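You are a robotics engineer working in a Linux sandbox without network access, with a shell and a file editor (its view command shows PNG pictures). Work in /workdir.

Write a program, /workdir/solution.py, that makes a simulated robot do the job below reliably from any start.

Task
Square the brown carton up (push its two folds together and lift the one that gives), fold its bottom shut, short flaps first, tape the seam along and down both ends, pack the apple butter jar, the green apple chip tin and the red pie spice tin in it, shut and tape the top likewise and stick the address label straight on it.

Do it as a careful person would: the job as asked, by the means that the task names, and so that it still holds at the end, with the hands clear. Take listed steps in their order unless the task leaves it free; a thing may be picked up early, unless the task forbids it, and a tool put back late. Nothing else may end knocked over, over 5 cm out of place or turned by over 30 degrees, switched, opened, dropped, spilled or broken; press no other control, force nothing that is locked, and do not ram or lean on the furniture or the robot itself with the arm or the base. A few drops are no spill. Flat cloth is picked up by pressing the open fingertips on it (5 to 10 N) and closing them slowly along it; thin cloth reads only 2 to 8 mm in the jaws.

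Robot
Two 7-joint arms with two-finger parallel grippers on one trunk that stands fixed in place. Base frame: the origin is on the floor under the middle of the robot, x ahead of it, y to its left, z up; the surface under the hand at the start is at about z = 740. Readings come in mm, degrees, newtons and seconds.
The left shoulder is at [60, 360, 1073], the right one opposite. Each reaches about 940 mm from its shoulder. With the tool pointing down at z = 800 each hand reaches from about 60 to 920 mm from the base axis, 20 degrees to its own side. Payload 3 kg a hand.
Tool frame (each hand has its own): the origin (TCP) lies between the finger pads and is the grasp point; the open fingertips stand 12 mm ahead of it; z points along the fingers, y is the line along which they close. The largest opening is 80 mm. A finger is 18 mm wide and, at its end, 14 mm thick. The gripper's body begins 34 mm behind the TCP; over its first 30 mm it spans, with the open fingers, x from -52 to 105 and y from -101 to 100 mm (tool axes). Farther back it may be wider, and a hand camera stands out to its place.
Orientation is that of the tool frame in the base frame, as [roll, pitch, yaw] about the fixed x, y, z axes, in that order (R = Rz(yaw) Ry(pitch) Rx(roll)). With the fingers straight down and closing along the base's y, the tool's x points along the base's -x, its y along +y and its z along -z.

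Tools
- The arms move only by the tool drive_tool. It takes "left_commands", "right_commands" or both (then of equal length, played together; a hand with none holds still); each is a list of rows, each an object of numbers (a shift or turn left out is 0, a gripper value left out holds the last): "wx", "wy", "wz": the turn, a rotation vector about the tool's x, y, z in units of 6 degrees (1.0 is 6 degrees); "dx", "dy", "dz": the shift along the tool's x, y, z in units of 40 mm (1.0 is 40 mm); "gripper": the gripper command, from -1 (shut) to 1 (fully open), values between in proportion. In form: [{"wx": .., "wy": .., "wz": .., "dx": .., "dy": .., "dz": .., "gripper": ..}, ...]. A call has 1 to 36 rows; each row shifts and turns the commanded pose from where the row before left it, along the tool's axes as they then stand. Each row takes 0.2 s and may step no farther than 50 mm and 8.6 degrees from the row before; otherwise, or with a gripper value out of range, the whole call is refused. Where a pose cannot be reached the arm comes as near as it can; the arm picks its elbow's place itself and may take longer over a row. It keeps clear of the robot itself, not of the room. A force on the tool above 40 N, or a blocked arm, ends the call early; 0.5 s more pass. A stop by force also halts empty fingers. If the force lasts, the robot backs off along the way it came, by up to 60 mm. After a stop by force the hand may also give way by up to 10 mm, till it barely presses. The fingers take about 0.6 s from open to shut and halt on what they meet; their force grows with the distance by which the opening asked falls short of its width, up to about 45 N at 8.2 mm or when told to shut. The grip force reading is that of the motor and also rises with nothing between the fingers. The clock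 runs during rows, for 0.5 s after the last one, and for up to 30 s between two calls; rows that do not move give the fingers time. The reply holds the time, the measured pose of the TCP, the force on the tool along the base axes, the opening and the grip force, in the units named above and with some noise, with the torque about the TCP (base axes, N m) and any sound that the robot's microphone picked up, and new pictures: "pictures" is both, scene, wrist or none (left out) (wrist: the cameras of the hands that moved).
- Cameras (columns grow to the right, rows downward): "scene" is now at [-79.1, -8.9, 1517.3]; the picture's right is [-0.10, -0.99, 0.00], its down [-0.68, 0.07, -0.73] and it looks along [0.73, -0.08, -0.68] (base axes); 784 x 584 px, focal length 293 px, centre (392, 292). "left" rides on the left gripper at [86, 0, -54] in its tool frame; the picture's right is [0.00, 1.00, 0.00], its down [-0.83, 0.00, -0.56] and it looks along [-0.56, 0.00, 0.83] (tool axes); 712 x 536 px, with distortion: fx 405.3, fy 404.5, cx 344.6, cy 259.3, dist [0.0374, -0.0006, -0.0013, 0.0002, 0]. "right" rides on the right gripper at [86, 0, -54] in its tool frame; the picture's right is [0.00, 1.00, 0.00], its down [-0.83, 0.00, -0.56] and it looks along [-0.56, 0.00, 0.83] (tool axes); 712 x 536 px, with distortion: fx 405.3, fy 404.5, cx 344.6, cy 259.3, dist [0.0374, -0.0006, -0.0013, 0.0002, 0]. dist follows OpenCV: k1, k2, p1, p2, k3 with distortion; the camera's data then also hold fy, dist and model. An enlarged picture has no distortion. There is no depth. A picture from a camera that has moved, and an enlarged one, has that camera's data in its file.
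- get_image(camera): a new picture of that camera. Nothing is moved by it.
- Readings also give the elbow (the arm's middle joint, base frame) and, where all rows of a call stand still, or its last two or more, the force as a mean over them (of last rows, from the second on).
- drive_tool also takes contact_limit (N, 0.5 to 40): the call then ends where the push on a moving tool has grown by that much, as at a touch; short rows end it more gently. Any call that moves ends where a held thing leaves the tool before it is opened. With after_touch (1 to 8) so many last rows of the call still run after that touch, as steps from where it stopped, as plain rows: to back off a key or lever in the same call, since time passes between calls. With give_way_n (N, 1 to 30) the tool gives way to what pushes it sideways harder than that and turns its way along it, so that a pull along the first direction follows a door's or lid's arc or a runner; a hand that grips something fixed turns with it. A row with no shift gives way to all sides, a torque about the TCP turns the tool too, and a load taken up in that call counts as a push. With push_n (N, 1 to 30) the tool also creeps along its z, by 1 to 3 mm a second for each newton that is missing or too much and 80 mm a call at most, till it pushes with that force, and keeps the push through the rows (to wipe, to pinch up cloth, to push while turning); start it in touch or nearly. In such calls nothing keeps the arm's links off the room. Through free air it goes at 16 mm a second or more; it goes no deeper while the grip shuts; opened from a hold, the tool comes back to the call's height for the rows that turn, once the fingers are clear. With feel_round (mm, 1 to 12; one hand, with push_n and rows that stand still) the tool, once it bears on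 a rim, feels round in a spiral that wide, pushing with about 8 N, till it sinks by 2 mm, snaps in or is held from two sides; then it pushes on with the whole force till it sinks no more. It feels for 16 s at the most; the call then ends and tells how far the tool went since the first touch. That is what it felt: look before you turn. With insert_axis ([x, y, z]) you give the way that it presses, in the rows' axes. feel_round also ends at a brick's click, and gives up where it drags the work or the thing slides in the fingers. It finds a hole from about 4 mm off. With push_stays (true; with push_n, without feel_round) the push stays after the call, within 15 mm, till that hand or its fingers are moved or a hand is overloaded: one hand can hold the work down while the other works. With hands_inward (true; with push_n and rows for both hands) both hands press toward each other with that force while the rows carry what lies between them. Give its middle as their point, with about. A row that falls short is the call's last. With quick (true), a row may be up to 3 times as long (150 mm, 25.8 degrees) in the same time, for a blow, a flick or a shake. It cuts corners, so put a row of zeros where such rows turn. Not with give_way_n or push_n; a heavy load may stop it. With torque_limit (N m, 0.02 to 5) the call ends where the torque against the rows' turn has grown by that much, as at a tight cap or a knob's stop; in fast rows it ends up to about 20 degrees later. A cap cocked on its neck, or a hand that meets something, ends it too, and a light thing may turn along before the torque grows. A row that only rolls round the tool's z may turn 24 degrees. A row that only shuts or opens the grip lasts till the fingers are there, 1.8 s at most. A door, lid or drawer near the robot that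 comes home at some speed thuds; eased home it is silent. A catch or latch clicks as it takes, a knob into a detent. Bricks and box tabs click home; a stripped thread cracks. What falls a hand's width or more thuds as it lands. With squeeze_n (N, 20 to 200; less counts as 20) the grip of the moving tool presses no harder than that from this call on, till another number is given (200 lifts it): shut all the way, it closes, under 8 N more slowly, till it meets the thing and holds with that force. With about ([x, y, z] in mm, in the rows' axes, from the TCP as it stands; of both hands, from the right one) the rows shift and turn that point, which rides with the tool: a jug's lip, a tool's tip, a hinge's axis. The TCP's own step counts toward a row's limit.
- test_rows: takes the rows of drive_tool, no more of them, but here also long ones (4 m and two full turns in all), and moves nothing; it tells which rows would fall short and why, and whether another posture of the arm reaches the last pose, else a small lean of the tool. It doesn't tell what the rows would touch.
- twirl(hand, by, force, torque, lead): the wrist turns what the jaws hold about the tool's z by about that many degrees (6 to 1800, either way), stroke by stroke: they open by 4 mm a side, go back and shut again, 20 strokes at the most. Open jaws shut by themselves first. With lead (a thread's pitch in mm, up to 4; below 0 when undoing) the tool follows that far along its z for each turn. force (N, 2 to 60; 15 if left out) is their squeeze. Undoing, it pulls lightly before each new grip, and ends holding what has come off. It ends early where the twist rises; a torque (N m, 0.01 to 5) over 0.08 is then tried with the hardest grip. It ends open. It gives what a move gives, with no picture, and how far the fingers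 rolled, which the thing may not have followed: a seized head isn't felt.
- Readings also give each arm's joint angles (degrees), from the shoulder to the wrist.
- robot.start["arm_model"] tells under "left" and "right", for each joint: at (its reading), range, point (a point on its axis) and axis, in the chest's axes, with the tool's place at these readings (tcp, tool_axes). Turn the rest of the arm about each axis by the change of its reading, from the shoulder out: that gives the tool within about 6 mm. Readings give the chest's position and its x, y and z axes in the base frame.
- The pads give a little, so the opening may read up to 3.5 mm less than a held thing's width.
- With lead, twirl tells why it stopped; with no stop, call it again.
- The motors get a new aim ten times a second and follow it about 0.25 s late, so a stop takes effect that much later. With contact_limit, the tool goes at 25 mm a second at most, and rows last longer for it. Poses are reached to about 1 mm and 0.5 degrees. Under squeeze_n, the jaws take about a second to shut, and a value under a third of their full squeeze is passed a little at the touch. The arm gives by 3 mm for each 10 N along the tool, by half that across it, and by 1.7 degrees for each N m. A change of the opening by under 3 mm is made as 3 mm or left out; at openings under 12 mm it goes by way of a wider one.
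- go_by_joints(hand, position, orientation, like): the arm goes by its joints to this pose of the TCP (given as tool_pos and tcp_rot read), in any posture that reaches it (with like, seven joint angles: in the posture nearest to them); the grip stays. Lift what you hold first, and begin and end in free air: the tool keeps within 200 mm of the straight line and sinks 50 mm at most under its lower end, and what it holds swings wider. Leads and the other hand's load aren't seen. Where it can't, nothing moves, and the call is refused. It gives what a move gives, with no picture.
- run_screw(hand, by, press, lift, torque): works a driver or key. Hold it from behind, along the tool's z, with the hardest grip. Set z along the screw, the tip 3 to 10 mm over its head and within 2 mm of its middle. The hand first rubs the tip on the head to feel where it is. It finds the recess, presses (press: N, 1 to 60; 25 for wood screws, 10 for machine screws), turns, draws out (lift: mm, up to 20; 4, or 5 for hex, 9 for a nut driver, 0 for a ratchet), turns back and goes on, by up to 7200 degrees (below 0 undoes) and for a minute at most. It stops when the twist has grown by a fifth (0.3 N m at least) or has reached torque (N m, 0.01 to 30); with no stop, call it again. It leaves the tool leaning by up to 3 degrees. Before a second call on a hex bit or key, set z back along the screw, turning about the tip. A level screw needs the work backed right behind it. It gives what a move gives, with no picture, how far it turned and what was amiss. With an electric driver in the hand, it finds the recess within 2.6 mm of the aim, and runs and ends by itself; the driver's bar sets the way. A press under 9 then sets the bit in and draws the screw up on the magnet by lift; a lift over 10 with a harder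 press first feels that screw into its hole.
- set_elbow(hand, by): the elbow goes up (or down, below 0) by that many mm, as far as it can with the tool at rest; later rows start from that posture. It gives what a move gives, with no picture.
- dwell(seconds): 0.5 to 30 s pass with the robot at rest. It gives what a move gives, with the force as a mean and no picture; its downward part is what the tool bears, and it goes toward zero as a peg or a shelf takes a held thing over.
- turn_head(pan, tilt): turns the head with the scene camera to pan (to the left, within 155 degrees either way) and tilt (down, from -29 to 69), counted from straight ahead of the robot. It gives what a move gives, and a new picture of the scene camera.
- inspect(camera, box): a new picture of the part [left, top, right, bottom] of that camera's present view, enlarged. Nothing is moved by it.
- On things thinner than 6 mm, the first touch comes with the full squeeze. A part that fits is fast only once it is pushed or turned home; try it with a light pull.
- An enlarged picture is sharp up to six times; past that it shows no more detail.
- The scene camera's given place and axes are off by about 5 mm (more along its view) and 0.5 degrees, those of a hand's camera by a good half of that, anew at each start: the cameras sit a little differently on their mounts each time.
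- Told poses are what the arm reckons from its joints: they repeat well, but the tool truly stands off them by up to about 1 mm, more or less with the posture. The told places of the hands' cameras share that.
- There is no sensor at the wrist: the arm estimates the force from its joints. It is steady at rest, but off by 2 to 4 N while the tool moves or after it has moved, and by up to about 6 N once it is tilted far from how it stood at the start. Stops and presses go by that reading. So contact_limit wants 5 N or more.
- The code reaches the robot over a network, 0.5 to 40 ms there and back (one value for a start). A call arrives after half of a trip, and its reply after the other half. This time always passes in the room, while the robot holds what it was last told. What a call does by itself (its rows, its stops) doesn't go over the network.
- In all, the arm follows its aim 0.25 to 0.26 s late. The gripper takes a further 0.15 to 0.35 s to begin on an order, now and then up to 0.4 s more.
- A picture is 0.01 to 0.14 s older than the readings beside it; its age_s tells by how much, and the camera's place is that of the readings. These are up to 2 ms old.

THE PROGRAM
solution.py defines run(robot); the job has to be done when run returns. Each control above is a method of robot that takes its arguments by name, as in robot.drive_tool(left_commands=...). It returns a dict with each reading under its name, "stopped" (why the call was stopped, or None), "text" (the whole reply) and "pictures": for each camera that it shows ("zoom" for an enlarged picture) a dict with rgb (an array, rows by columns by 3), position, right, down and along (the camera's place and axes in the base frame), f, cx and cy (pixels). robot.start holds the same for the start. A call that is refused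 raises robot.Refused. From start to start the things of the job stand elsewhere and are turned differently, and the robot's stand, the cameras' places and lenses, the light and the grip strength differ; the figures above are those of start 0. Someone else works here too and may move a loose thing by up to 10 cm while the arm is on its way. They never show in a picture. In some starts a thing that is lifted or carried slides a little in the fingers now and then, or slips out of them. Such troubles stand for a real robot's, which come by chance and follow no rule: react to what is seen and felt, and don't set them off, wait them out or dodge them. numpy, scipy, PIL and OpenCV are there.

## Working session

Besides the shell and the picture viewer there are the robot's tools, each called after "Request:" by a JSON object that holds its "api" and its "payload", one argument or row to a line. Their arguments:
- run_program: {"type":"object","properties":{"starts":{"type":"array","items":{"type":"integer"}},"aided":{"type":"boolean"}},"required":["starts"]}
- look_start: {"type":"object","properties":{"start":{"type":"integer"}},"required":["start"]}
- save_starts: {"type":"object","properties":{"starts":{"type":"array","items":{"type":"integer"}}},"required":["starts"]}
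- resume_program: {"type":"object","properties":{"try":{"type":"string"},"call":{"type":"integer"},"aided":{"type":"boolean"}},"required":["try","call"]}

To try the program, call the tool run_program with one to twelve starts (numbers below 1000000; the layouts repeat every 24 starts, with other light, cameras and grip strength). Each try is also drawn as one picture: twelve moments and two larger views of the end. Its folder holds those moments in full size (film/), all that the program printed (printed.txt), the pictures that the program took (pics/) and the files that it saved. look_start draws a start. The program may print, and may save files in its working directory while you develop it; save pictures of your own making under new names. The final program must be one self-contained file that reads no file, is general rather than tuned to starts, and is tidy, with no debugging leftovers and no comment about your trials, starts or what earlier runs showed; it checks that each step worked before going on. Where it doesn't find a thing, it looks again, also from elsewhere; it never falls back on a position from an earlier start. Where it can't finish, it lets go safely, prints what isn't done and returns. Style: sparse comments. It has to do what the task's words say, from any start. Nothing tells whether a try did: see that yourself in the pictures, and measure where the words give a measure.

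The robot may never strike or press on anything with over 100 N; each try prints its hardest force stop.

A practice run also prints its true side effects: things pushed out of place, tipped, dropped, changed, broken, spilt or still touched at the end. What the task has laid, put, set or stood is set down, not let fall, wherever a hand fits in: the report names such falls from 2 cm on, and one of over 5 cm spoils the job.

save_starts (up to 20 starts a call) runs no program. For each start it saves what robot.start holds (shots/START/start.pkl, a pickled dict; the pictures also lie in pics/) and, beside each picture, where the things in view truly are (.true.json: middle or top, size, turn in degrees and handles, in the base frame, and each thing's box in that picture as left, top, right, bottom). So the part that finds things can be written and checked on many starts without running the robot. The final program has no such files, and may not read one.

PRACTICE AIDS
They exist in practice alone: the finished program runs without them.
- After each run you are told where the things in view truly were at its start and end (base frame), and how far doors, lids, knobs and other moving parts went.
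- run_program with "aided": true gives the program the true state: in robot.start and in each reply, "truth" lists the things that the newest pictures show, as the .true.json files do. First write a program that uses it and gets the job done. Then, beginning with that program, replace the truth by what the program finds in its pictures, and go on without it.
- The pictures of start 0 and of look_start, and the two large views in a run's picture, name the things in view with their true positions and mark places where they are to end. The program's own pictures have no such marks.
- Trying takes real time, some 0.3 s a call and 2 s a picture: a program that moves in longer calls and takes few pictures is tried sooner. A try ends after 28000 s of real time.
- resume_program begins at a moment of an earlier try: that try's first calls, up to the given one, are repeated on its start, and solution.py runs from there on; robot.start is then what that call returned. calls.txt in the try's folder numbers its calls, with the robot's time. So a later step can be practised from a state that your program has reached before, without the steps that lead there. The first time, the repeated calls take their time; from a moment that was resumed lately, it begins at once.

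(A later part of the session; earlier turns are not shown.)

Request:
{"api": "resume_program", "payload": {
  "try": "027_start3",
  "call": 183,
  "aided": true
}}

```text
start 3: the program crashed; ended at 355 s after 26 calls; force stops 0; side effects: none; picture: runs/030_start3/film.png
truly, at the start (base frame, mm): brown carton middle [680.0, 110.0, 742.0], turned -90.0 degrees; apple butter jar middle [656.0, 328.0, 773.0], turned -22.0 degrees; brown carton inside top [635.0, 110.0, 813.0], turned -90.0 degrees; green apple chip tin middle [789.0, 412.0, 775.0], turned -95.0 degrees; red pie spice tin middle [800.0, 318.0, 767.0], turned -48.0 degrees; address label middle [600.0, -240.0, 815.0], turned -90.0 degrees; label feeder middle [626.0, -240.0, 777.0], turned -90.0 degrees; brown carton right bottom flap middle [598.0, -60.0, 744.0], turned to -0.0 degrees (shut 90.0, open 0.0); brown carton back bottom flap middle [594.0, -30.0, 751.0], turned to 0.0 degrees (shut 90.0, open 0.0); brown carton right wall middle [680.0, -60.0, 744.0], turned to 2.0 degrees (shut 90.0, open 0.0); brown carton back wall middle [680.0, -30.0, 751.0], turned to 178.0 degrees (shut 90.0, open 0.0); brown carton right top flap middle [762.0, -60.0, 744.0], turned to -0.0 degrees (shut 90.0, open 0.0); brown carton back top flap middle [766.0, -30.0, 751.0], turned to 0.0 degrees (shut 90.0, open 0.0); red tape gun middle [729.0, -376.0, 769.0], turned 10.0 degrees; brown carton front bottom flap middle [594.0, 110.0, 742.0], turned to 0.0 degrees (shut 90.0, open 0.0); brown carton left bottom flap middle [598.0, 140.0, 748.0], turned to 0.0 degrees (shut 90.0, open 0.0)
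truly, at the end (base frame, mm): brown carton middle [578.0, 47.0, 792.0], turned 159.0 degrees; apple butter jar middle [700.0, 559.0, 773.0], turned -22.0 degrees; green apple chip tin middle [804.0, 409.0, 775.0], turned -96.0 degrees; red pie spice tin middle [800.0, 509.0, 767.0], turned -49.0 degrees; address label middle [600.0, -240.0, 815.0], turned -90.0 degrees; brown carton right top flap middle [509.0, 151.0, 875.0], turned to 0.1 degrees (shut 90.0, open 0.0); brown carton back top flap middle [629.0, 181.0, 879.0], turned to 0.7 degrees (shut 90.0, open 0.0); label feeder middle [626.0, -240.0, 777.0], turned -90.0 degrees; brown carton right wall middle [509.0, 151.0, 792.0], turned to 90.0 degrees (shut 90.0, open 0.0); brown carton back wall middle [630.0, 181.0, 792.0], turned to 90.0 degrees (shut 90.0, open 0.0); red tape gun middle [732.0, -375.0, 769.0], turned 10.0 degrees; brown carton right bottom flap middle [542.0, 138.0, 746.0], turned to 89.9 degrees (shut 90.0, open 0.0)
truly, parts that move: brown carton right bottom flap turns from 90 (shut) to 0 (open) degrees: -0 at the start, -0 to 90 on the way, 89.9 at the end; brown carton back bottom flap turns from 90 (shut) to 0 (open) degrees: 0 at the start, 0 to 90.3 on the way, 90.2 at the end; brown carton right wall turns from 90 (shut) to 0 (open) degrees: 2 at the start, 2 to 90 on the way, 90 at the end; brown carton back wall turns from 90 (shut) to 0 (open) degrees: 178 at the start, 90 to 178 on the way, 90 at the end; brown carton right top flap turns from 90 (shut) to 0 (open) degrees: -0 at the start, -0 to 0.2 on the way, 0.1 at the end; brown carton back top flap turns from 90 (shut) to 0 (open) degrees: 0 at the start, 0 to 0.7 on the way, 0.7 at the end; brown carton front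 bottom flap turns from 90 (shut) to 0 (open) degrees: 0 at the start, 0 to 90.3 on the way, 90.2 at the end; brown carton left bottom flap turns from 90 (shut) to 0 (open) degrees: 0 at the start, 0 to 90 on the way, 89.9 at the end
46.5,875.9 F-5.1,-13.2,4.8 o44 g0
     back B=90.3 front B=90.3 left B=90.0 left wall=90.0 right B=90.0 right wall=90.0 ([585.0, 44.0, 861.0], -20.0, 90)
[327.3] over |l p684.0,176.6,902.5 F1.9,6.9,2.9 o44 g0 |r p627.7,13.6,901.7 F-2.9,-10.5,-1.6 o44 g0
     back B=90.3 front B=90.3 left wall=90.0 right B=90.0 right wall=90.0 ([619.0, 31.0, 857.0], -93.0, 90)
[328.9] down |l p684.3,175.8,889.3 F2.4,7.0,8.3 o44 g0 |r p628.0,12.8,888.3 F-5.7,-14.5,5.6 o44 g0
     back B=90.3 front B=90.3 left wall=90.0 right B=90.0 right wall=90.0 ([619.0, 31.0, 844.0], 111.0, 90)
[337.9] squeezed |l p640.6,191.9,863.7 F2.0,7.8,2.7 o44 g0 |r p584.7,29.0,864.9 F-3.0,-11.1,2.7 o44 g0
     back B=90.3 front B=90.3 left wall=90.0 right B=89.9 right wall=90.0 ([619.0, 32.0, 843.0], 66.0, 90)
   !! stopped: stopped in row 19 (right hand): the arm was blocked (hand on something outside); the commanded pose is now the measured one
[343.1] over |l p656.7,187.8,848.4 F-1.5,-0.2,1.4 o44 g1 |r p591.0,26.1,856.8 F1.0,-2.4,-0.7 o44 g1 STOP stopped in row 19 (right hand): the arm was blocked (hand on something outside); the commanded pose is now the measured one the right wrist leant on something, up to 28 N
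     back B=90.3 front B=90.2 left B=89.9 left wall=90.0 right wall=90.0 ([579.0, 46.0, 797.0], 158.0, 92)
   !! stopped: stopped in row 7 (right hand): the arm was blocked (hand on something outside); the commanded pose is now the measured one
[345.8] down |l p658.9,187.6,837.5 F-1.2,0.6,2.3 o44 g0 |r p587.1,28.4,849.8 F2.6,-2.8,-1.3 o44 g0 STOP stopped in row 7 (right hand): the arm was blocked (hand on something outside); the commanded pose is now the measured one the right wrist leant on something, up to 44 N hardest press of base, trunk or arm so far: 43 N
     back B=90.2 front B=90.2 left B=89.9 left wall=90.0 right B=89.9 right wall=90.0 ([576.0, 47.0, 797.0], 158.0, 92)
   !! stopped: stopped in row 5 (right hand): the arm was blocked (hand on something outside); the commanded pose is now the measured one
     right B=89.9 right wall=90.0 ([578.0, 47.0, 792.0], 159.0, 90)
None
Traceback (most recent call last):
  File "solution.py", line 420, in run
    c = flat(t['brown carton inside']['top'])
             ~^^^^^^^^^^^^^^^^^^^^^^^
KeyError: 'brown carton inside'
```

```bash
cd /workdir; ls; ls dev runs
```

```text
__pycache__
dev
kin.py
mont.py
pics
runs
shots
solution.py
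start0
t1.py
tools.py
v
dev:
base.py
dbg.py
e1.py
e2.py
e3.py
e4.py
mk.sh
r.py
r_full.py
s1.py
s2.py
s3.py

runs:
003_start2
004_start3
005_start3
006_start22
007_start22
008_start22
009_start22
010_start22
011_start22
012_start22
013_start3
014_start3
015_start3
016_start3
017_start3
018_start3
019_start3
020_start3
021_start3
022_start3
023_start3
024_start3
025_start3
026_start3
027_start3
028_start3
029_start3
030_start3
```

```bash
cd /workdir/dev; for f in base.py dbg.py s1.py s2.py s3.py r.py; do echo "#### $f"; cat $f; done
```

```text
#### base.py
import math
import numpy as np
import cv2
from scipy.spatial.transform import Rotation as Rot

X, Y, Z = np.eye(3)
HANDS = ('left', 'right')
GIVE = 0.45


def V(*a):
    return np.array(a, float)


def unit(v):
    v = np.asarray(v, float)
    return v / np.linalg.norm(v)


def rot(axis, deg):
    return Rot.from_rotvec(unit(axis) * math.radians(deg)).as_matrix()


def pose(p=(0, 0, 0), R=None):
    T = np.eye(4)
    T[:3, 3] = p
    if R is not None:
        T[:3, :3] = R
    return T


def inv(T):
    return pose(-T[:3, :3].T @ T[:3, 3], T[:3, :3].T)


def at(T, p):
    return np.asarray(p, float) @ T[:3, :3].T + T[:3, 3]


def shifted(T, d):
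    return pose(T[:3, 3] + d, T[:3, :3])


def turned(T, point, axis, deg):
    R = rot(axis, deg)
    return pose(point + R @ (T[:3, 3] - point), R @ T[:3, :3])


def aim(z, x):
    """Tool axes with the fingers along z and the camera side as near to x as can be."""
    z = unit(z)
    x = unit(x - np.dot(x, z) * z)
    return np.column_stack([x, np.cross(z, x), z])


def gap(A, B):
    return (np.linalg.norm(A[:3, 3] - B[:3, 3]),
            math.degrees(Rot.from_matrix(A[:3, :3].T @ B[:3, :3]).magnitude()))


def between(A, B, t):
    w = Rot.from_matrix(A[:3, :3].T @ B[:3, :3]).as_rotvec()
    return pose(A[:3, 3] + t * (B[:3, 3] - A[:3, 3]), A[:3, :3] @ Rot.from_rotvec(w * t).as_matrix())


def jaw(mm):
    return float(np.clip(mm / 40 - 1, -1, 1))


class Arms:
    def __init__(self, robot):
        self.robot = robot
        self.last = robot.start
        self.aimed = {h: self.pose(h) for h in HANDS}

    def pose(self, h):
        return pose(self.last[h + '_tool_pos'], Rot.from_euler('xyz', self.last[h + '_tcp_rot'], degrees=True).as_matrix())

    def force(self, h):
        return V(*self.last[h + '_force'])

    def opening(self, h):
        return self.last[h + '_opening']

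    def joints(self, h):
        return V(*self.last[h + '_joint angles'])

    def call(self, name, **kw):
        self.last = getattr(self.robot, name)(**kw)
        return self.last

    def move(self, left=None, right=None, step=40, turn=8, grip=None, wait=0, **kw):
        """Takes one or both hands through lists of poses, together."""
        ways = {h: [w] if isinstance(w, np.ndarray) else list(w) for h, w in zip(HANDS, (left, right)) if w is not None}
        grip = grip or {}
        for h in grip:
            ways.setdefault(h, [])
        legs = max(len(w) for w in ways.values())
        now = {h: self.aimed[h] for h in ways}
        rows = {h: [] for h in ways}
        for i in range(legs):
            goal = {h: w[i] if i < len(w) else now[h] for h, w in ways.items()}
            n = max(max(d / step, a / turn) for d, a in (gap(now[h], goal[h]) for h in ways))
            n = max(1, math.ceil(n - 1e-6))
            for h in ways:
                prev = now[h]
                for k in range(1, n + 1):
                    nxt = between(now[h], goal[h], k / n)
                    D = inv(prev) @ nxt
                    w = Rot.from_matrix(D[:3, :3]).as_rotvec(degrees=True) / 6
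                    rows[h].append(dict(zip(('dx', 'dy', 'dz', 'wx', 'wy', 'wz'), map(float, [*D[:3, 3] / 40, *w]))))
                    prev = nxt
                now[h] = goal[h]
        for h in ways:
            rows[h] += [{'dx': 0.0} for _ in range(max(wait, 0 if legs else 1))]
            if h in grip:
                rows[h][0]['gripper'] = jaw(grip[h])
        total = len(next(iter(rows.values())))
        for i in range(0, total, 36):
            r = self.call('drive_tool', **{h + '_commands': rows[h][i:i + 36] for h in ways}, **kw)
            short = 'out of reach' in r['text']
            if r['stopped'] or short:
                break
        for h in ways:
            self.aimed[h] = self.pose(h) if r['stopped'] or short else now[h]
            if 'push_n' in kw and not r['stopped']:
                along = now[h][:3, 2]
                depth = (self.pose(h)[:3, 3] - now[h][:3, 3]) @ along + GIVE * kw['push_n']
                self.aimed[h] = shifted(now[h], depth * along)
        return r

    def sync(self, *hands):
        for h in hands or HANDS:
            self.aimed[h] = self.pose(h)

    def go(self, h, way, grip=None, **kw):
        return self.move(**{h: way}, grip=None if grip is None else {h: grip}, **kw)
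#### dbg.py

np.set_printoptions(precision=1, suppress=True, linewidth=200)
def st(A, tag='', hands=HANDS):
    r = A.last
    s = f"[{r['time_s']:.1f}] {tag}"
    for h in hands:
        s += f" |{h[0]} p" + ','.join(f'{v:.1f}' for v in r[h+'_tool_pos']) + ' F' + ','.join(f'{v:.1f}' for v in r[h+'_force']) + f" o{r[h+'_opening']:.0f} g{r[h+'_grasp_force']:.0f}"
    if r['stopped']: s += f" STOP {r['stopped']}"
    extra = [l for l in r['text'].split('\n') if not l.startswith(('time_s','left_','right_','left joints','right joints','chest','head','stops so far','stopped in'))]
    print(s, *[x[:150] for x in extra])
def truth(r):
    return {t['name']: t for t in r.get('truth', [])}
def look_pose(campos, target, up):
    """tool pose whose camera sits at campos and looks at target; up = picture up"""
    a = unit(target - campos); d = -unit(up - np.dot(up, a) * a); r = np.cross(d, a)
    C = np.column_stack([r, d, a])
    Ct = np.column_stack([[0, 1, 0], unit([-.828, 0, -.561]), unit([-.561, 0, .828])])
    R = C @ Ct.T
    return pose(campos - R @ V(86, 0, -54), R)
def save(name, img):
    cv2.imwrite(name, np.ascontiguousarray(img[..., ::-1]))
def proj(p, P):
    d = np.array(P, float) - p['position']; z = d @ p['along']
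    return p['cx'] + p['f'] * (d @ p['right']) / z, p['cy'] + p['f'] * (d @ p['down']) / z
def zoom(A, P, s, name=None, cam='scene'):
    p = A.scene if cam == 'scene' else A.robot.get_image(camera=cam)['pictures'][cam]
    u, v = proj(p, P)
    z = A.robot.inspect(camera=cam, box=[u - s, v - s * .745, u + s, v + s * .745])
    if name: save(name + '.png', z['pictures']['zoom']['rgb'])
    return z
SEEN = {}
def angles(A, pic='scene'):
    r = A.robot.get_image(camera=pic)
    t = truth(r); SEEN.update(t)
    s = ' '.join(f"{n[13:].replace(' flap','').replace('bottom','B').replace('top','T')}={v['now']}" for n, v in sorted(t.items()) if 'now' in v and (abs(v['now']) > 0.9) and 'back wall' not in n)
    c = t.get('brown carton')
    print('    ', s, c and (c['centre'], c['yaw'], c['tilt']))
    return t
def mean_force(A, tag='', hands=HANDS):
    A.call('dwell', seconds=.5); st(A, tag, hands)

_move = Arms.move
def _logged(self, *a, **k):
    r = _move(self, *a, **k)
    if r['stopped'] and 'contact_limit' not in k: print('   !! stopped:', r['stopped'][:160])
    elif 'short' in r['text'] or 'reach' in r['text']: print('   !! text:', [l for l in r['text'].split('\n') if 'short' in l or 'reach' in l][0][:200])
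    return r
Arms.move = _logged

def peek(A, h, campos, target, name, up=Z):
    A.go(h, look_pose(campos, target, up), wait=2)
    p = A.robot.get_image(camera=h)['pictures'][h]; save(name + '.png', p['rgb']); return p
#### s1.py

TABLE = 740
def sin(d): return math.sin(math.radians(d))
def cos(d): return math.cos(math.radians(d))
def head(az): return V(cos(az), sin(az), 0)
def flat(p, z=TABLE): return V(p[0], p[1], z)
def down(az): return aim(-Z, head(az))
HOME = {'left': pose(V(450, 450, 1050), down(180)), 'right': pose(V(450, -450, 1050), down(180))}

def park(A, p, height, q):
    z = TABLE + height - 18
    T, U = pose(flat(p, z), down(180)), pose(flat(q, z + 1), down(180))
    A.go('left', [shifted(T, 120 * Z), shifted(T, 40 * Z)], grip=80)
    A.go('left', T, step=15)
    A.move(grip={'left': 0}, wait=2)
    A.go('left', [shifted(T, 100 * Z), shifted(U, 100 * Z), shifted(U, 15 * Z)], step=30)
    A.go('left', U, step=5)
    A.move(grip={'left': 80}, wait=1)
    A.go('left', shifted(U, 120 * Z))

def drag(A, m, yaw, m2, yaw2):
    T = pose(flat(m, 751 + 12), down(yaw - 90))
    A.go('left', [shifted(T, 120 * Z), shifted(T, 10 * Z)], grip=80)
    A.go('left', shifted(T, -6 * Z), step=4)
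    A.move(left=[], wait=4, push_n=12); st(A, 'pressed', ['left'])
    A.aimed['left'] = A.pose('left'); z = A.aimed['left'][2, 3]
    A.go('left', [A.aimed['left']] * 3 + [pose(flat(m2, z), down(yaw2 - 90))], step=12, turn=4, push_n=12); st(A, 'dragged', ['left'])
    mean_force(A, 'after', ['left'])
    A.aimed['left'] = A.pose('left')
    A.go('left', shifted(A.aimed['left'], 120 * Z), wait=2); A.sync('left')

def square(A, c, e):
    f = np.cross(Z, e)
    G = 36
    def ltip(u, z, tilt=0):
        R = aim(rot(f, -tilt) @ -Z, -e)
        return pose(c + u * e + z * Z - R @ V(-9, 0, 12), R)
    def rtip(u, z, tilt=20, side=-1):
        R = aim(rot(f, tilt) @ -Z, -f)
        return pose(c + u * e + z * Z - R @ V(0, side * G / 2, 12), R)
    def where(h, tip):
        p = at(A.pose(h), tip) - c
        return p @ e, p[2]
    A.move(ltip(-114, 130), rtip(254, 130), grip={'left': 45, 'right': G})
    A.move(ltip(-114, 15), rtip(254, 20), step=30)
    A.move(ltip(-114, 1.5), rtip(254, 6), step=6, wait=2)
    f0 = (A.force('left') - A.force('right')) @ -e / 2
    s = 12
    for _ in range(8):
        A.move(ltip(-114 + s, 1.5), rtip(254 - s, 6), step=3, wait=2)
        F = (A.force('left') - A.force('right')) @ -e / 2 - f0
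        if F > 30: break
        s += min(8, (33 - F) * .42)
    ul, ur = where('left', V(-9, 0, 12))[0], where('right', V(0, -G / 2, 12))[0]
    give = ((-114 + s) - ul + ur - (254 - s)) / 2
    def pair(w, pre, tau=0, tl=0):
        L = ltip(ul + 140 * (1 - cos(w)) - 4 * sin(w) + 200 * (1 - cos(tau)) + pre, 1.5 + 200 * sin(tau), tl)
        R = rtip(ur - pre, max(6, 140 * sin(w) - 1))
        return L, R
    def follow(legs, **kw):
        P = [pair(*l) for l in legs]
        A.move([p[0] for p in P], [p[1] for p in P], **kw)
    follow([(6, give), (10, give), (14, give * .8), (20, give * .45)], step=5)
    follow([(30, 4), (40, 2), (48, 1), (54, 1, 2, 14), (62, 1, 4, 27), (72, 0, 7, 38), (80, 0, 7, 40), (88, 0, 7, 40)], step=7, turn=4); st(A, 'open'); angles(A)
    A.move(right=[A.aimed['right']] * 4 + [shifted(A.aimed['right'], -15 * e)], step=4, push_n=17, push_stays=True)
    L = A.aimed['left']
    A.move(left=[shifted(L, -15 * e), shifted(L, -45 * e + 20 * Z)], step=8)
    A.move(left=[shifted(L, -110 * e + 130 * Z), HOME['left']])
    A.move(right=shifted(A.aimed['right'], -25 * e), step=5, push_n=14); st(A, 'pushed', ['right']); angles(A)
    u, z = where('right', V(0, G / 2, 12))
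    u0 = u - 140 * cos(104)
    def top(p, z0, tilt): return rtip(u0 + 140 * cos(p), 140 * sin(p) + z0, tilt, 1)
    A.move(right=[top(p, z0, t) for p, z0, t in ((110, 5, 14), (117, 4, 8), (125, 4, 4), (133, 4, 4))], step=7)
    A.move(right=[], wait=8, push_n=9, push_stays=True); st(A, 'stop', ['right']); angles(A)
    A.call('dwell', seconds=15)
    u, z = where('right', V(0, G / 2, 12)); print(u, z)
    u0, z0 = u - 140 * cos(135), z - 140 * sin(135)
    A.move(right=[top(p, z0 - 2, 4) for p in (128, 120, 112, 105, 97, 90)] + [top(90, z0 + 12, 4)], step=7); angles(A)
    A.move(right=[top(90, z0 + 90, 4), HOME['right']], wait=2); A.sync()

def stand_up(A, c, e, to, az):
    f = np.cross(Z, e)
    hinge = c - 51 * f + 145 * Z
    R = aim(cos(20) * f - sin(20) * Z, -e)
    T = pose(hinge - 47 * R[:, 2], R)
    A.go('left', [shifted(T, -70 * R[:, 2] + 70 * Z), shifted(T, -55 * R[:, 2])], grip=78)
    A.go('left', T, step=15)
    A.move(grip={'left': 0}, wait=3); st(A, 'pinched', ['left']); angles(A)
    U = pose(flat(to + 72 * head(az), TABLE + 219), down(az + 90))
    mid = pose(flat(c, TABLE + 290), down(90))
    A.go('left', [shifted(T, 50 * Z), between(shifted(T, 130 * Z), mid, .5), mid, shifted(U, 60 * Z)], step=25, turn=6); st(A, 'hang', ['left']); angles(A)
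    zoom(A, U[:3, 3] - 100 * Z, 110, 'q0')
    A.go('left', U, step=8, wait=2); st(A, 'down', ['left']); angles(A)
#### s2.py

def touching(R, point, n, half=14):
    """Pose with axes R whose fingertips touch, at point, a face with the outward normal n."""
    s = np.clip(R.T @ -n / .2, -1, 1)
    return pose(point - R @ V(9 * s[0], half * s[1], 12), R)

def true_box(A, up=1):
    t = angles(A); c = t['brown carton']
    phi = (SEEN.get('brown carton left wall') or SEEN.get('brown carton right wall'))['now']
    return flat(V(*c['centre']) + 72 * head(c['yaw'] + up * phi)), c['yaw']

def fold_short(A, h, c, az, H, most=108):
    s = 1 if h == 'left' else -1
    inward, side = s * head(az), s * head(az + 90)
    hinge = flat(c, H - 4) - 102 * inward + 27 * side
    def edge(th, dz):
        lean = 0 if h == 'left' else np.interp(th, [0, 20, 65], [20, 20, 0])
        R = aim(-cos(lean) * Z - sin(lean) * side, side)
        return pose(hinge + (70 * sin(th) - 4) * inward + (70 * cos(th) + 1.75 * sin(th) + dz) * Z - R @ V(9, 0, 12) + 9 * side, R)
    A.go(h, [edge(0, 80), edge(0, 10)], grip=0)
    A.go(h, edge(0, -3), step=7, wait=1)
    def arc(a0, a1, n): return [edge(x, -np.interp(x, [0, 30], [3, 1])) for x in np.linspace(a0, a1, n)]
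    A.go(h, arc(5, 30, 6), step=6); st(A, '30', [h]); angles(A)
    A.go(h, arc(40, most, 8), step=10, wait=3); st(A, 'folded', [h]); angles(A)
    A.go(h, [edge(x, 2) for x in np.linspace(most, 50, 5)] + [edge(50, 15)], step=14)
    A.go(h, [edge(50, 110), HOME[h]])

def long_pose(c, az, H, s, th, dz):
    i = -s * head(az + 90)
    tilt = np.interp(th, [0, 50], [28, 42])
    R = aim(sin(tilt) * i - cos(tilt) * Z, -i)
    d, n = sin(th) * i + cos(th) * Z, -cos(th) * i + sin(th) * Z
    edge = flat(c, H) - 72 * i + 70 * d + 1.75 * n
    sunk = 9 * max(0, sin(th + tilt - 90))
    return pose(edge + sunk * n + dz * Z - 12 * R[:, 2], R)

def fold_long(A, c, az, H):
    b = head(az + 90)
    def hold(z): return pose(flat(c, H - 4 + z + 12) + 33 * b, down(az + 90))
    def arc(s, a0, a1, n): return [long_pose(c, az, H, s, x, -np.interp(x, [0, 30], [3, 1])) for x in np.linspace(a0, a1, n)]
    R0 = long_pose(c, az, H, -1, 0, 10)
    A.move([hold(150), hold(55)], [shifted(R0, 80 * Z - 60 * b), shifted(R0, 10 * Z)], grip={'left': 80, 'right': 0})
    A.go('left', hold(1), step=8, wait=1); st(A, 'holding short'); angles(A)
    A.go('right', arc(-1, 0, 0, 1), step=7, wait=2); st(A, 'r0')
    A.go('right', arc(-1, 5, 35, 6), step=7); st(A, 'r30'); t = angles(A)
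    if t['brown carton front bottom flap']['now'] < 15: return
    A.go('left', [hold(30), shifted(hold(90), 4 * b), shifted(hold(170), 60 * b), HOME['left']], step=30); angles(A)
    A.go('right', arc(-1, 45, 91, 6), step=9, wait=3); st(A, 'r90'); angles(A)
    A.go('right', [long_pose(c, az, H, -1, x, 3) for x in np.linspace(90, 35, 5)] + [shifted(long_pose(c, az, H, -1, 35, 60), -40 * b), HOME['right']], step=25)
    c, az = true_box(A)
    L0 = long_pose(c, az, H, 1, 0, 10)
    A.go('left', [shifted(L0, 80 * Z), L0], grip=0)
    A.go('left', arc(1, 0, 0, 1), step=7, wait=1)
    A.go('left', arc(1, 5, 30, 6) + arc(1, 40, 91, 6), step=9, wait=3); st(A, 'l90'); angles(A)
    A.go('left', [long_pose(c, az, H, 1, x, 3) for x in np.linspace(90, 35, 5)] + [long_pose(c, az, H, 1, 35, 40)], step=14)

def hold_flaps(A, c, az, H, a=-75):
    def hold(z): return pose(flat(c, H + 2 + z + 12) + a * head(az), down(az + 180))
    A.go('left', [hold(110), hold(60)], grip=70)
    A.go('left', hold(0), step=8, wait=2); st(A, 'flat', ['left']); angles(A)
    A.go('left', hold(-3), step=8, wait=2); st(A, 'flat', ['left']); angles(A)

def gun_frame(t):
    return pose(V(*t['centre']), rot(Z, t['yaw']))

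GRIP = pose(V(-40, -17, 0), aim(-Z, -X))
def take_gun(A, G):
    T = G @ GRIP
    A.go('right', [shifted(T, 130 * Z), shifted(T, 50 * Z)], grip=50)
    A.go('right', T, step=12, wait=1); st(A, 'at gun', ['right'])
    A.move(grip={'right': 0}, wait=3); st(A, 'gripped', ['right'])
    A.go('right', shifted(T, 120 * Z), step=15, wait=2); st(A, 'lifted', ['right'])
#### s3.py

ROLLER = V(141.5, -50.5, -1)
def gun_at(c, az, a, z, lean):
    s = head(az)
    u, v = -cos(lean) * Z - sin(lean) * s, cos(lean) * s - sin(lean) * Z
    R = np.column_stack([u, v, np.cross(u, v)])
    return pose(flat(c, z) + a * s - R @ ROLLER, R)

def tip(A, c, az, size, grip, roll, shift):
    """Turns the carton a quarter over, its top going away. grip: (along, up) from the middle of its foot."""
    s, b = head(az), head(az + 90)
    ahead, up = size / 2 - grip[0], grip[1]
    def hands(legs, off):
        return [[pose(flat(c, TABLE + z) + (grip[0] + shift * t) * s + side * (85.5 + off) * b, rot(b, phi + roll) @ aim(-side * b, Z))
                 for phi, z, t in legs] for side in (1, -1)]
    way = [(phi, up * cos(phi) + ahead * sin(phi) + 14, phi / 90) for phi in range(0, 91, 10)]
    A.move(*hands([(0, max(up + 60, 200), 0)], 50), grip={'left': 44, 'right': 44})
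    A.move(*hands([(0, up, 0)], 12), step=25)
    A.move(*hands([(0, up, 0)], -4), step=5, wait=2); st(A, 'squeezed'); angles(A)
    A.move(*hands(way, -4), step=15, turn=6); st(A, 'over'); angles(A); zoom(A, flat(c, 900), 110, f'q{size:.0f}')
    A.move(*hands([(90, ahead - 1, 1)], -4), step=4, wait=1); st(A, 'down'); angles(A)
    A.move(*hands([(90, ahead - 1, 1)], 10), step=5)
    A.move(*hands([(90, ahead + 40, 1)], 25))

def flip(A, c, az):
    s = head(az)
    tip(A, c, az, 207.5, (-45, 135), -45, 95)
    # now on its end: taped face 40 beyond the grip
    face = 50 + 39.75
    tip(A, c + (face - 87) * s, az, 174, (87 - 86, 125), -80, -(face - 86) + 21.25)
    A.move(*[[shifted(A.aimed[h], 130 * Z), HOME[h]] for h in HANDS])

def spread(A, c, az, H=844):
    def arc(s, th, r=48, off=0, up=0):
        i = -s * head(az + 90)
        d, n = sin(th) * i + cos(th) * Z, cos(th) * i - sin(th) * Z
        R = aim(sin(20) * i - cos(20) * Z, -i)
        return touching(R, flat(c, H + up) - 72 * i + r * d + (1.75 + off) * n, n, 0)
    A.move(*[[arc(s, 0, 48, -30, 120), arc(s, 0, 48, 16, 50)] for s in (1, -1)], grip={'left': 60, 'right': 60})
    A.move(*[[arc(s, 0, 48, 16)] + [arc(s, x) for x in np.linspace(-10, -100, 7)] for s in (1, -1)], step=10, wait=2); st(A, 'spread'); angles(A)
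    A.move(*[[arc(s, -70, 48), arc(s, -45, 48, 5), arc(s, -45, 48, 5, 100), HOME[h]] for h, s in zip(HANDS, (1, -1))], step=30); angles(A)

def pack(A, p, height, c, az, a, tilt, back):
    s = head(az)
    def hand(q, z, toward): return pose(flat(q, z), aim(-cos(tilt) * Z - sin(tilt) * toward, toward))
    toward = s if back else -s
    T = hand(p, TABLE + height - 6, toward)
    z = 847 - 37 * cos(tilt) + 22 * sin(tilt)
    U = hand(c + a * s, z, toward)
    A.go('left', [shifted(T, 130 * Z), shifted(T, 40 * Z)], grip=80)
    A.go('left', T, step=15)
    A.move(grip={'left': 0}, wait=2)
    A.go('left', shifted(T, 190 * Z), step=25, wait=3); st(A, 'lifted', ['left']); w = A.opening('left')
    A.go('left', [shifted(U, 180 * Z), shifted(U, 60 * Z)], step=25)
    A.go('left', shifted(U, -3 * Z), step=8, wait=2); st(A, f'in want {z:.0f}', ['left']); t = angles(A)
    A.move(grip={'left': w + 12}, wait=2)
    A.go('left', shifted(U, 180 * Z), step=25)
#### r.py
def run(robot):
    A = Arms(robot)
    A.scene = robot.get_image(camera='scene')['pictures']['scene']
    c, az = V(609, 111.8, 740), -20
    A.call('go_by_joints', hand='left', position=[450, 450, 1050], orientation=[180, 0, 180], like=[-1, -25, -12, 147, -6, 58, -8]); A.sync()
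    flip(A, c, az)
    t = angles(A); print(t.get('brown carton inside'))
    if abs(t['brown carton']['centre'][2] - 795) > 6: return
    c = flat(t['brown carton inside']['top'])
    spread(A, c, az)
    t = angles(A); print(t.get('brown carton inside'))
    zoom(A, flat(c, 830), 80, 'q1')
```

```bash
cd /workdir; ls runs/030_start3 runs/030_start3/*/ | head -80; tail -50 runs/030_start3/calls.txt; cat runs/030_start3/printed.txt | tail -40; nproc; free -g
```

```text
runs/030_start3:
calls.txt
film
film.png
pics
printed.txt
q174.png
q208.png
solution.py

runs/030_start3/film/:
00_306s.png
01_311s.png
02_323s.png
03_323s.png
04_327s.png
05_329s.png
06_338s.png
07_343s.png
08_346s.png
09_346s.png
10_355s.png
11_355s.png

runs/030_start3/pics/:
226_scene.json
226_scene.png
231_scene.json
231_scene.png
233_scene.json
233_scene.png
234_zoom.json
234_zoom.png
236_scene.json
236_scene.png
242_scene.json
242_scene.png
244_scene.json
244_scene.png
245_zoom.json
245_zoom.png
247_scene.json
247_scene.png
251_scene.json
251_scene.png
160 268.1 s get_image
161 268.2 s inspect
162 270.5 s drive_tool
163 270.5 s get_image
164 270.5 s inspect
165 272.3 s drive_tool
166 274.0 s drive_tool
167 275.7 s drive_tool
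168 277.4 s drive_tool
169 277.4 s inspect
170 277.5 s get_image
171 280.0 s drive_tool
172 284.3 s drive_tool
173 292.0 s drive_tool
174 295.5 s drive_tool
175 295.5 s get_image
176 296.9 s drive_tool
177 298.0 s drive_tool
178 300.7 s drive_tool
179 300.7 s get_image
180 300.7 s inspect
181 305.8 s drive_tool
182 305.8 s get_image
183 311.3 s drive_tool
184 311.3 s get_image
185 315.7 s go_by_joints
186 319.8 s drive_tool
187 321.3 s drive_tool
188 323.0 s drive_tool
189 323.0 s get_image
190 327.3 s drive_tool
191 327.3 s get_image
192 327.4 s inspect
193 328.9 s drive_tool
194 328.9 s get_image
195 330.0 s drive_tool
196 331.0 s drive_tool
197 334.7 s drive_tool
198 336.1 s drive_tool
199 337.9 s drive_tool
200 337.9 s get_image
201 343.1 s drive_tool
202 343.1 s get_image
203 343.1 s inspect
204 345.8 s drive_tool
205 345.8 s get_image
206 348.0 s drive_tool
207 348.9 s drive_tool
208 354.6 s drive_tool
209 354.6 s get_image
[323.0] squeezed |l p594.7,209.4,874.3 F2.1,9.7,1.2 o44 g0 |r p538.5,46.5,875.9 F-5.1,-13.2,4.8 o44 g0
     back B=90.3 front B=90.3 left B=90.0 left wall=90.0 right B=90.0 right wall=90.0 ([585.0, 44.0, 861.0], -20.0, 90)
[327.3] over |l p684.0,176.6,902.5 F1.9,6.9,2.9 o44 g0 |r p627.7,13.6,901.7 F-2.9,-10.5,-1.6 o44 g0
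     back B=90.3 front B=90.3 left wall=90.0 right B=90.0 right wall=90.0 ([619.0, 31.0, 857.0], -93.0, 90)
[328.9] down |l p684.3,175.8,889.3 F2.4,7.0,8.3 o44 g0 |r p628.0,12.8,888.3 F-5.7,-14.5,5.6 o44 g0
     back B=90.3 front B=90.3 left wall=90.0 right B=90.0 right wall=90.0 ([619.0, 31.0, 844.0], 111.0, 90)
[337.9] squeezed |l p640.6,191.9,863.7 F2.0,7.8,2.7 o44 g0 |r p584.7,29.0,864.9 F-3.0,-11.1,2.7 o44 g0
     back B=90.3 front B=90.3 left wall=90.0 right B=89.9 right wall=90.0 ([619.0, 32.0, 843.0], 66.0, 90)
   !! stopped: stopped in row 19 (right hand): the arm was blocked (hand on something outside); the commanded pose is now the measured one
[343.1] over |l p656.7,187.8,848.4 F-1.5,-0.2,1.4 o44 g1 |r p591.0,26.1,856.8 F1.0,-2.4,-0.7 o44 g1 STOP stopped in row 19 (right hand): the arm was blocked (hand on something outside); the commanded pose is now the measured one the right wrist leant on something, up to 28 N
     back B=90.3 front B=90.2 left B=89.9 left wall=90.0 right wall=90.0 ([579.0, 46.0, 797.0], 158.0, 92)
   !! stopped: stopped in row 7 (right hand): the arm was blocked (hand on something outside); the commanded pose is now the measured one
[345.8] down |l p658.9,187.6,837.5 F-1.2,0.6,2.3 o44 g0 |r p587.1,28.4,849.8 F2.6,-2.8,-1.3 o44 g0 STOP stopped in row 7 (right hand): the arm was blocked (hand on something outside); the commanded pose is now the measured one the right wrist leant on something, up to 44 N hardest press of base, trunk or arm so far: 43 N
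     back B=90.2 front B=90.2 left B=89.9 left wall=90.0 right B=89.9 right wall=90.0 ([576.0, 47.0, 797.0], 158.0, 92)
   !! stopped: stopped in row 5 (right hand): the arm was blocked (hand on something outside); the commanded pose is now the measured one
     right B=89.9 right wall=90.0 ([578.0, 47.0, 792.0], 159.0, 90)
None
Traceback (most recent call last):
  File "solution.py", line 420, in run
    c = flat(t['brown carton inside']['top'])
             ~^^^^^^^^^^^^^^^^^^^^^^^
KeyError: 'brown carton inside'
2
               total        used        free      shared  buff/cache   available
Mem:               3           0           3           0           0           3
Swap:              0           0           0
```

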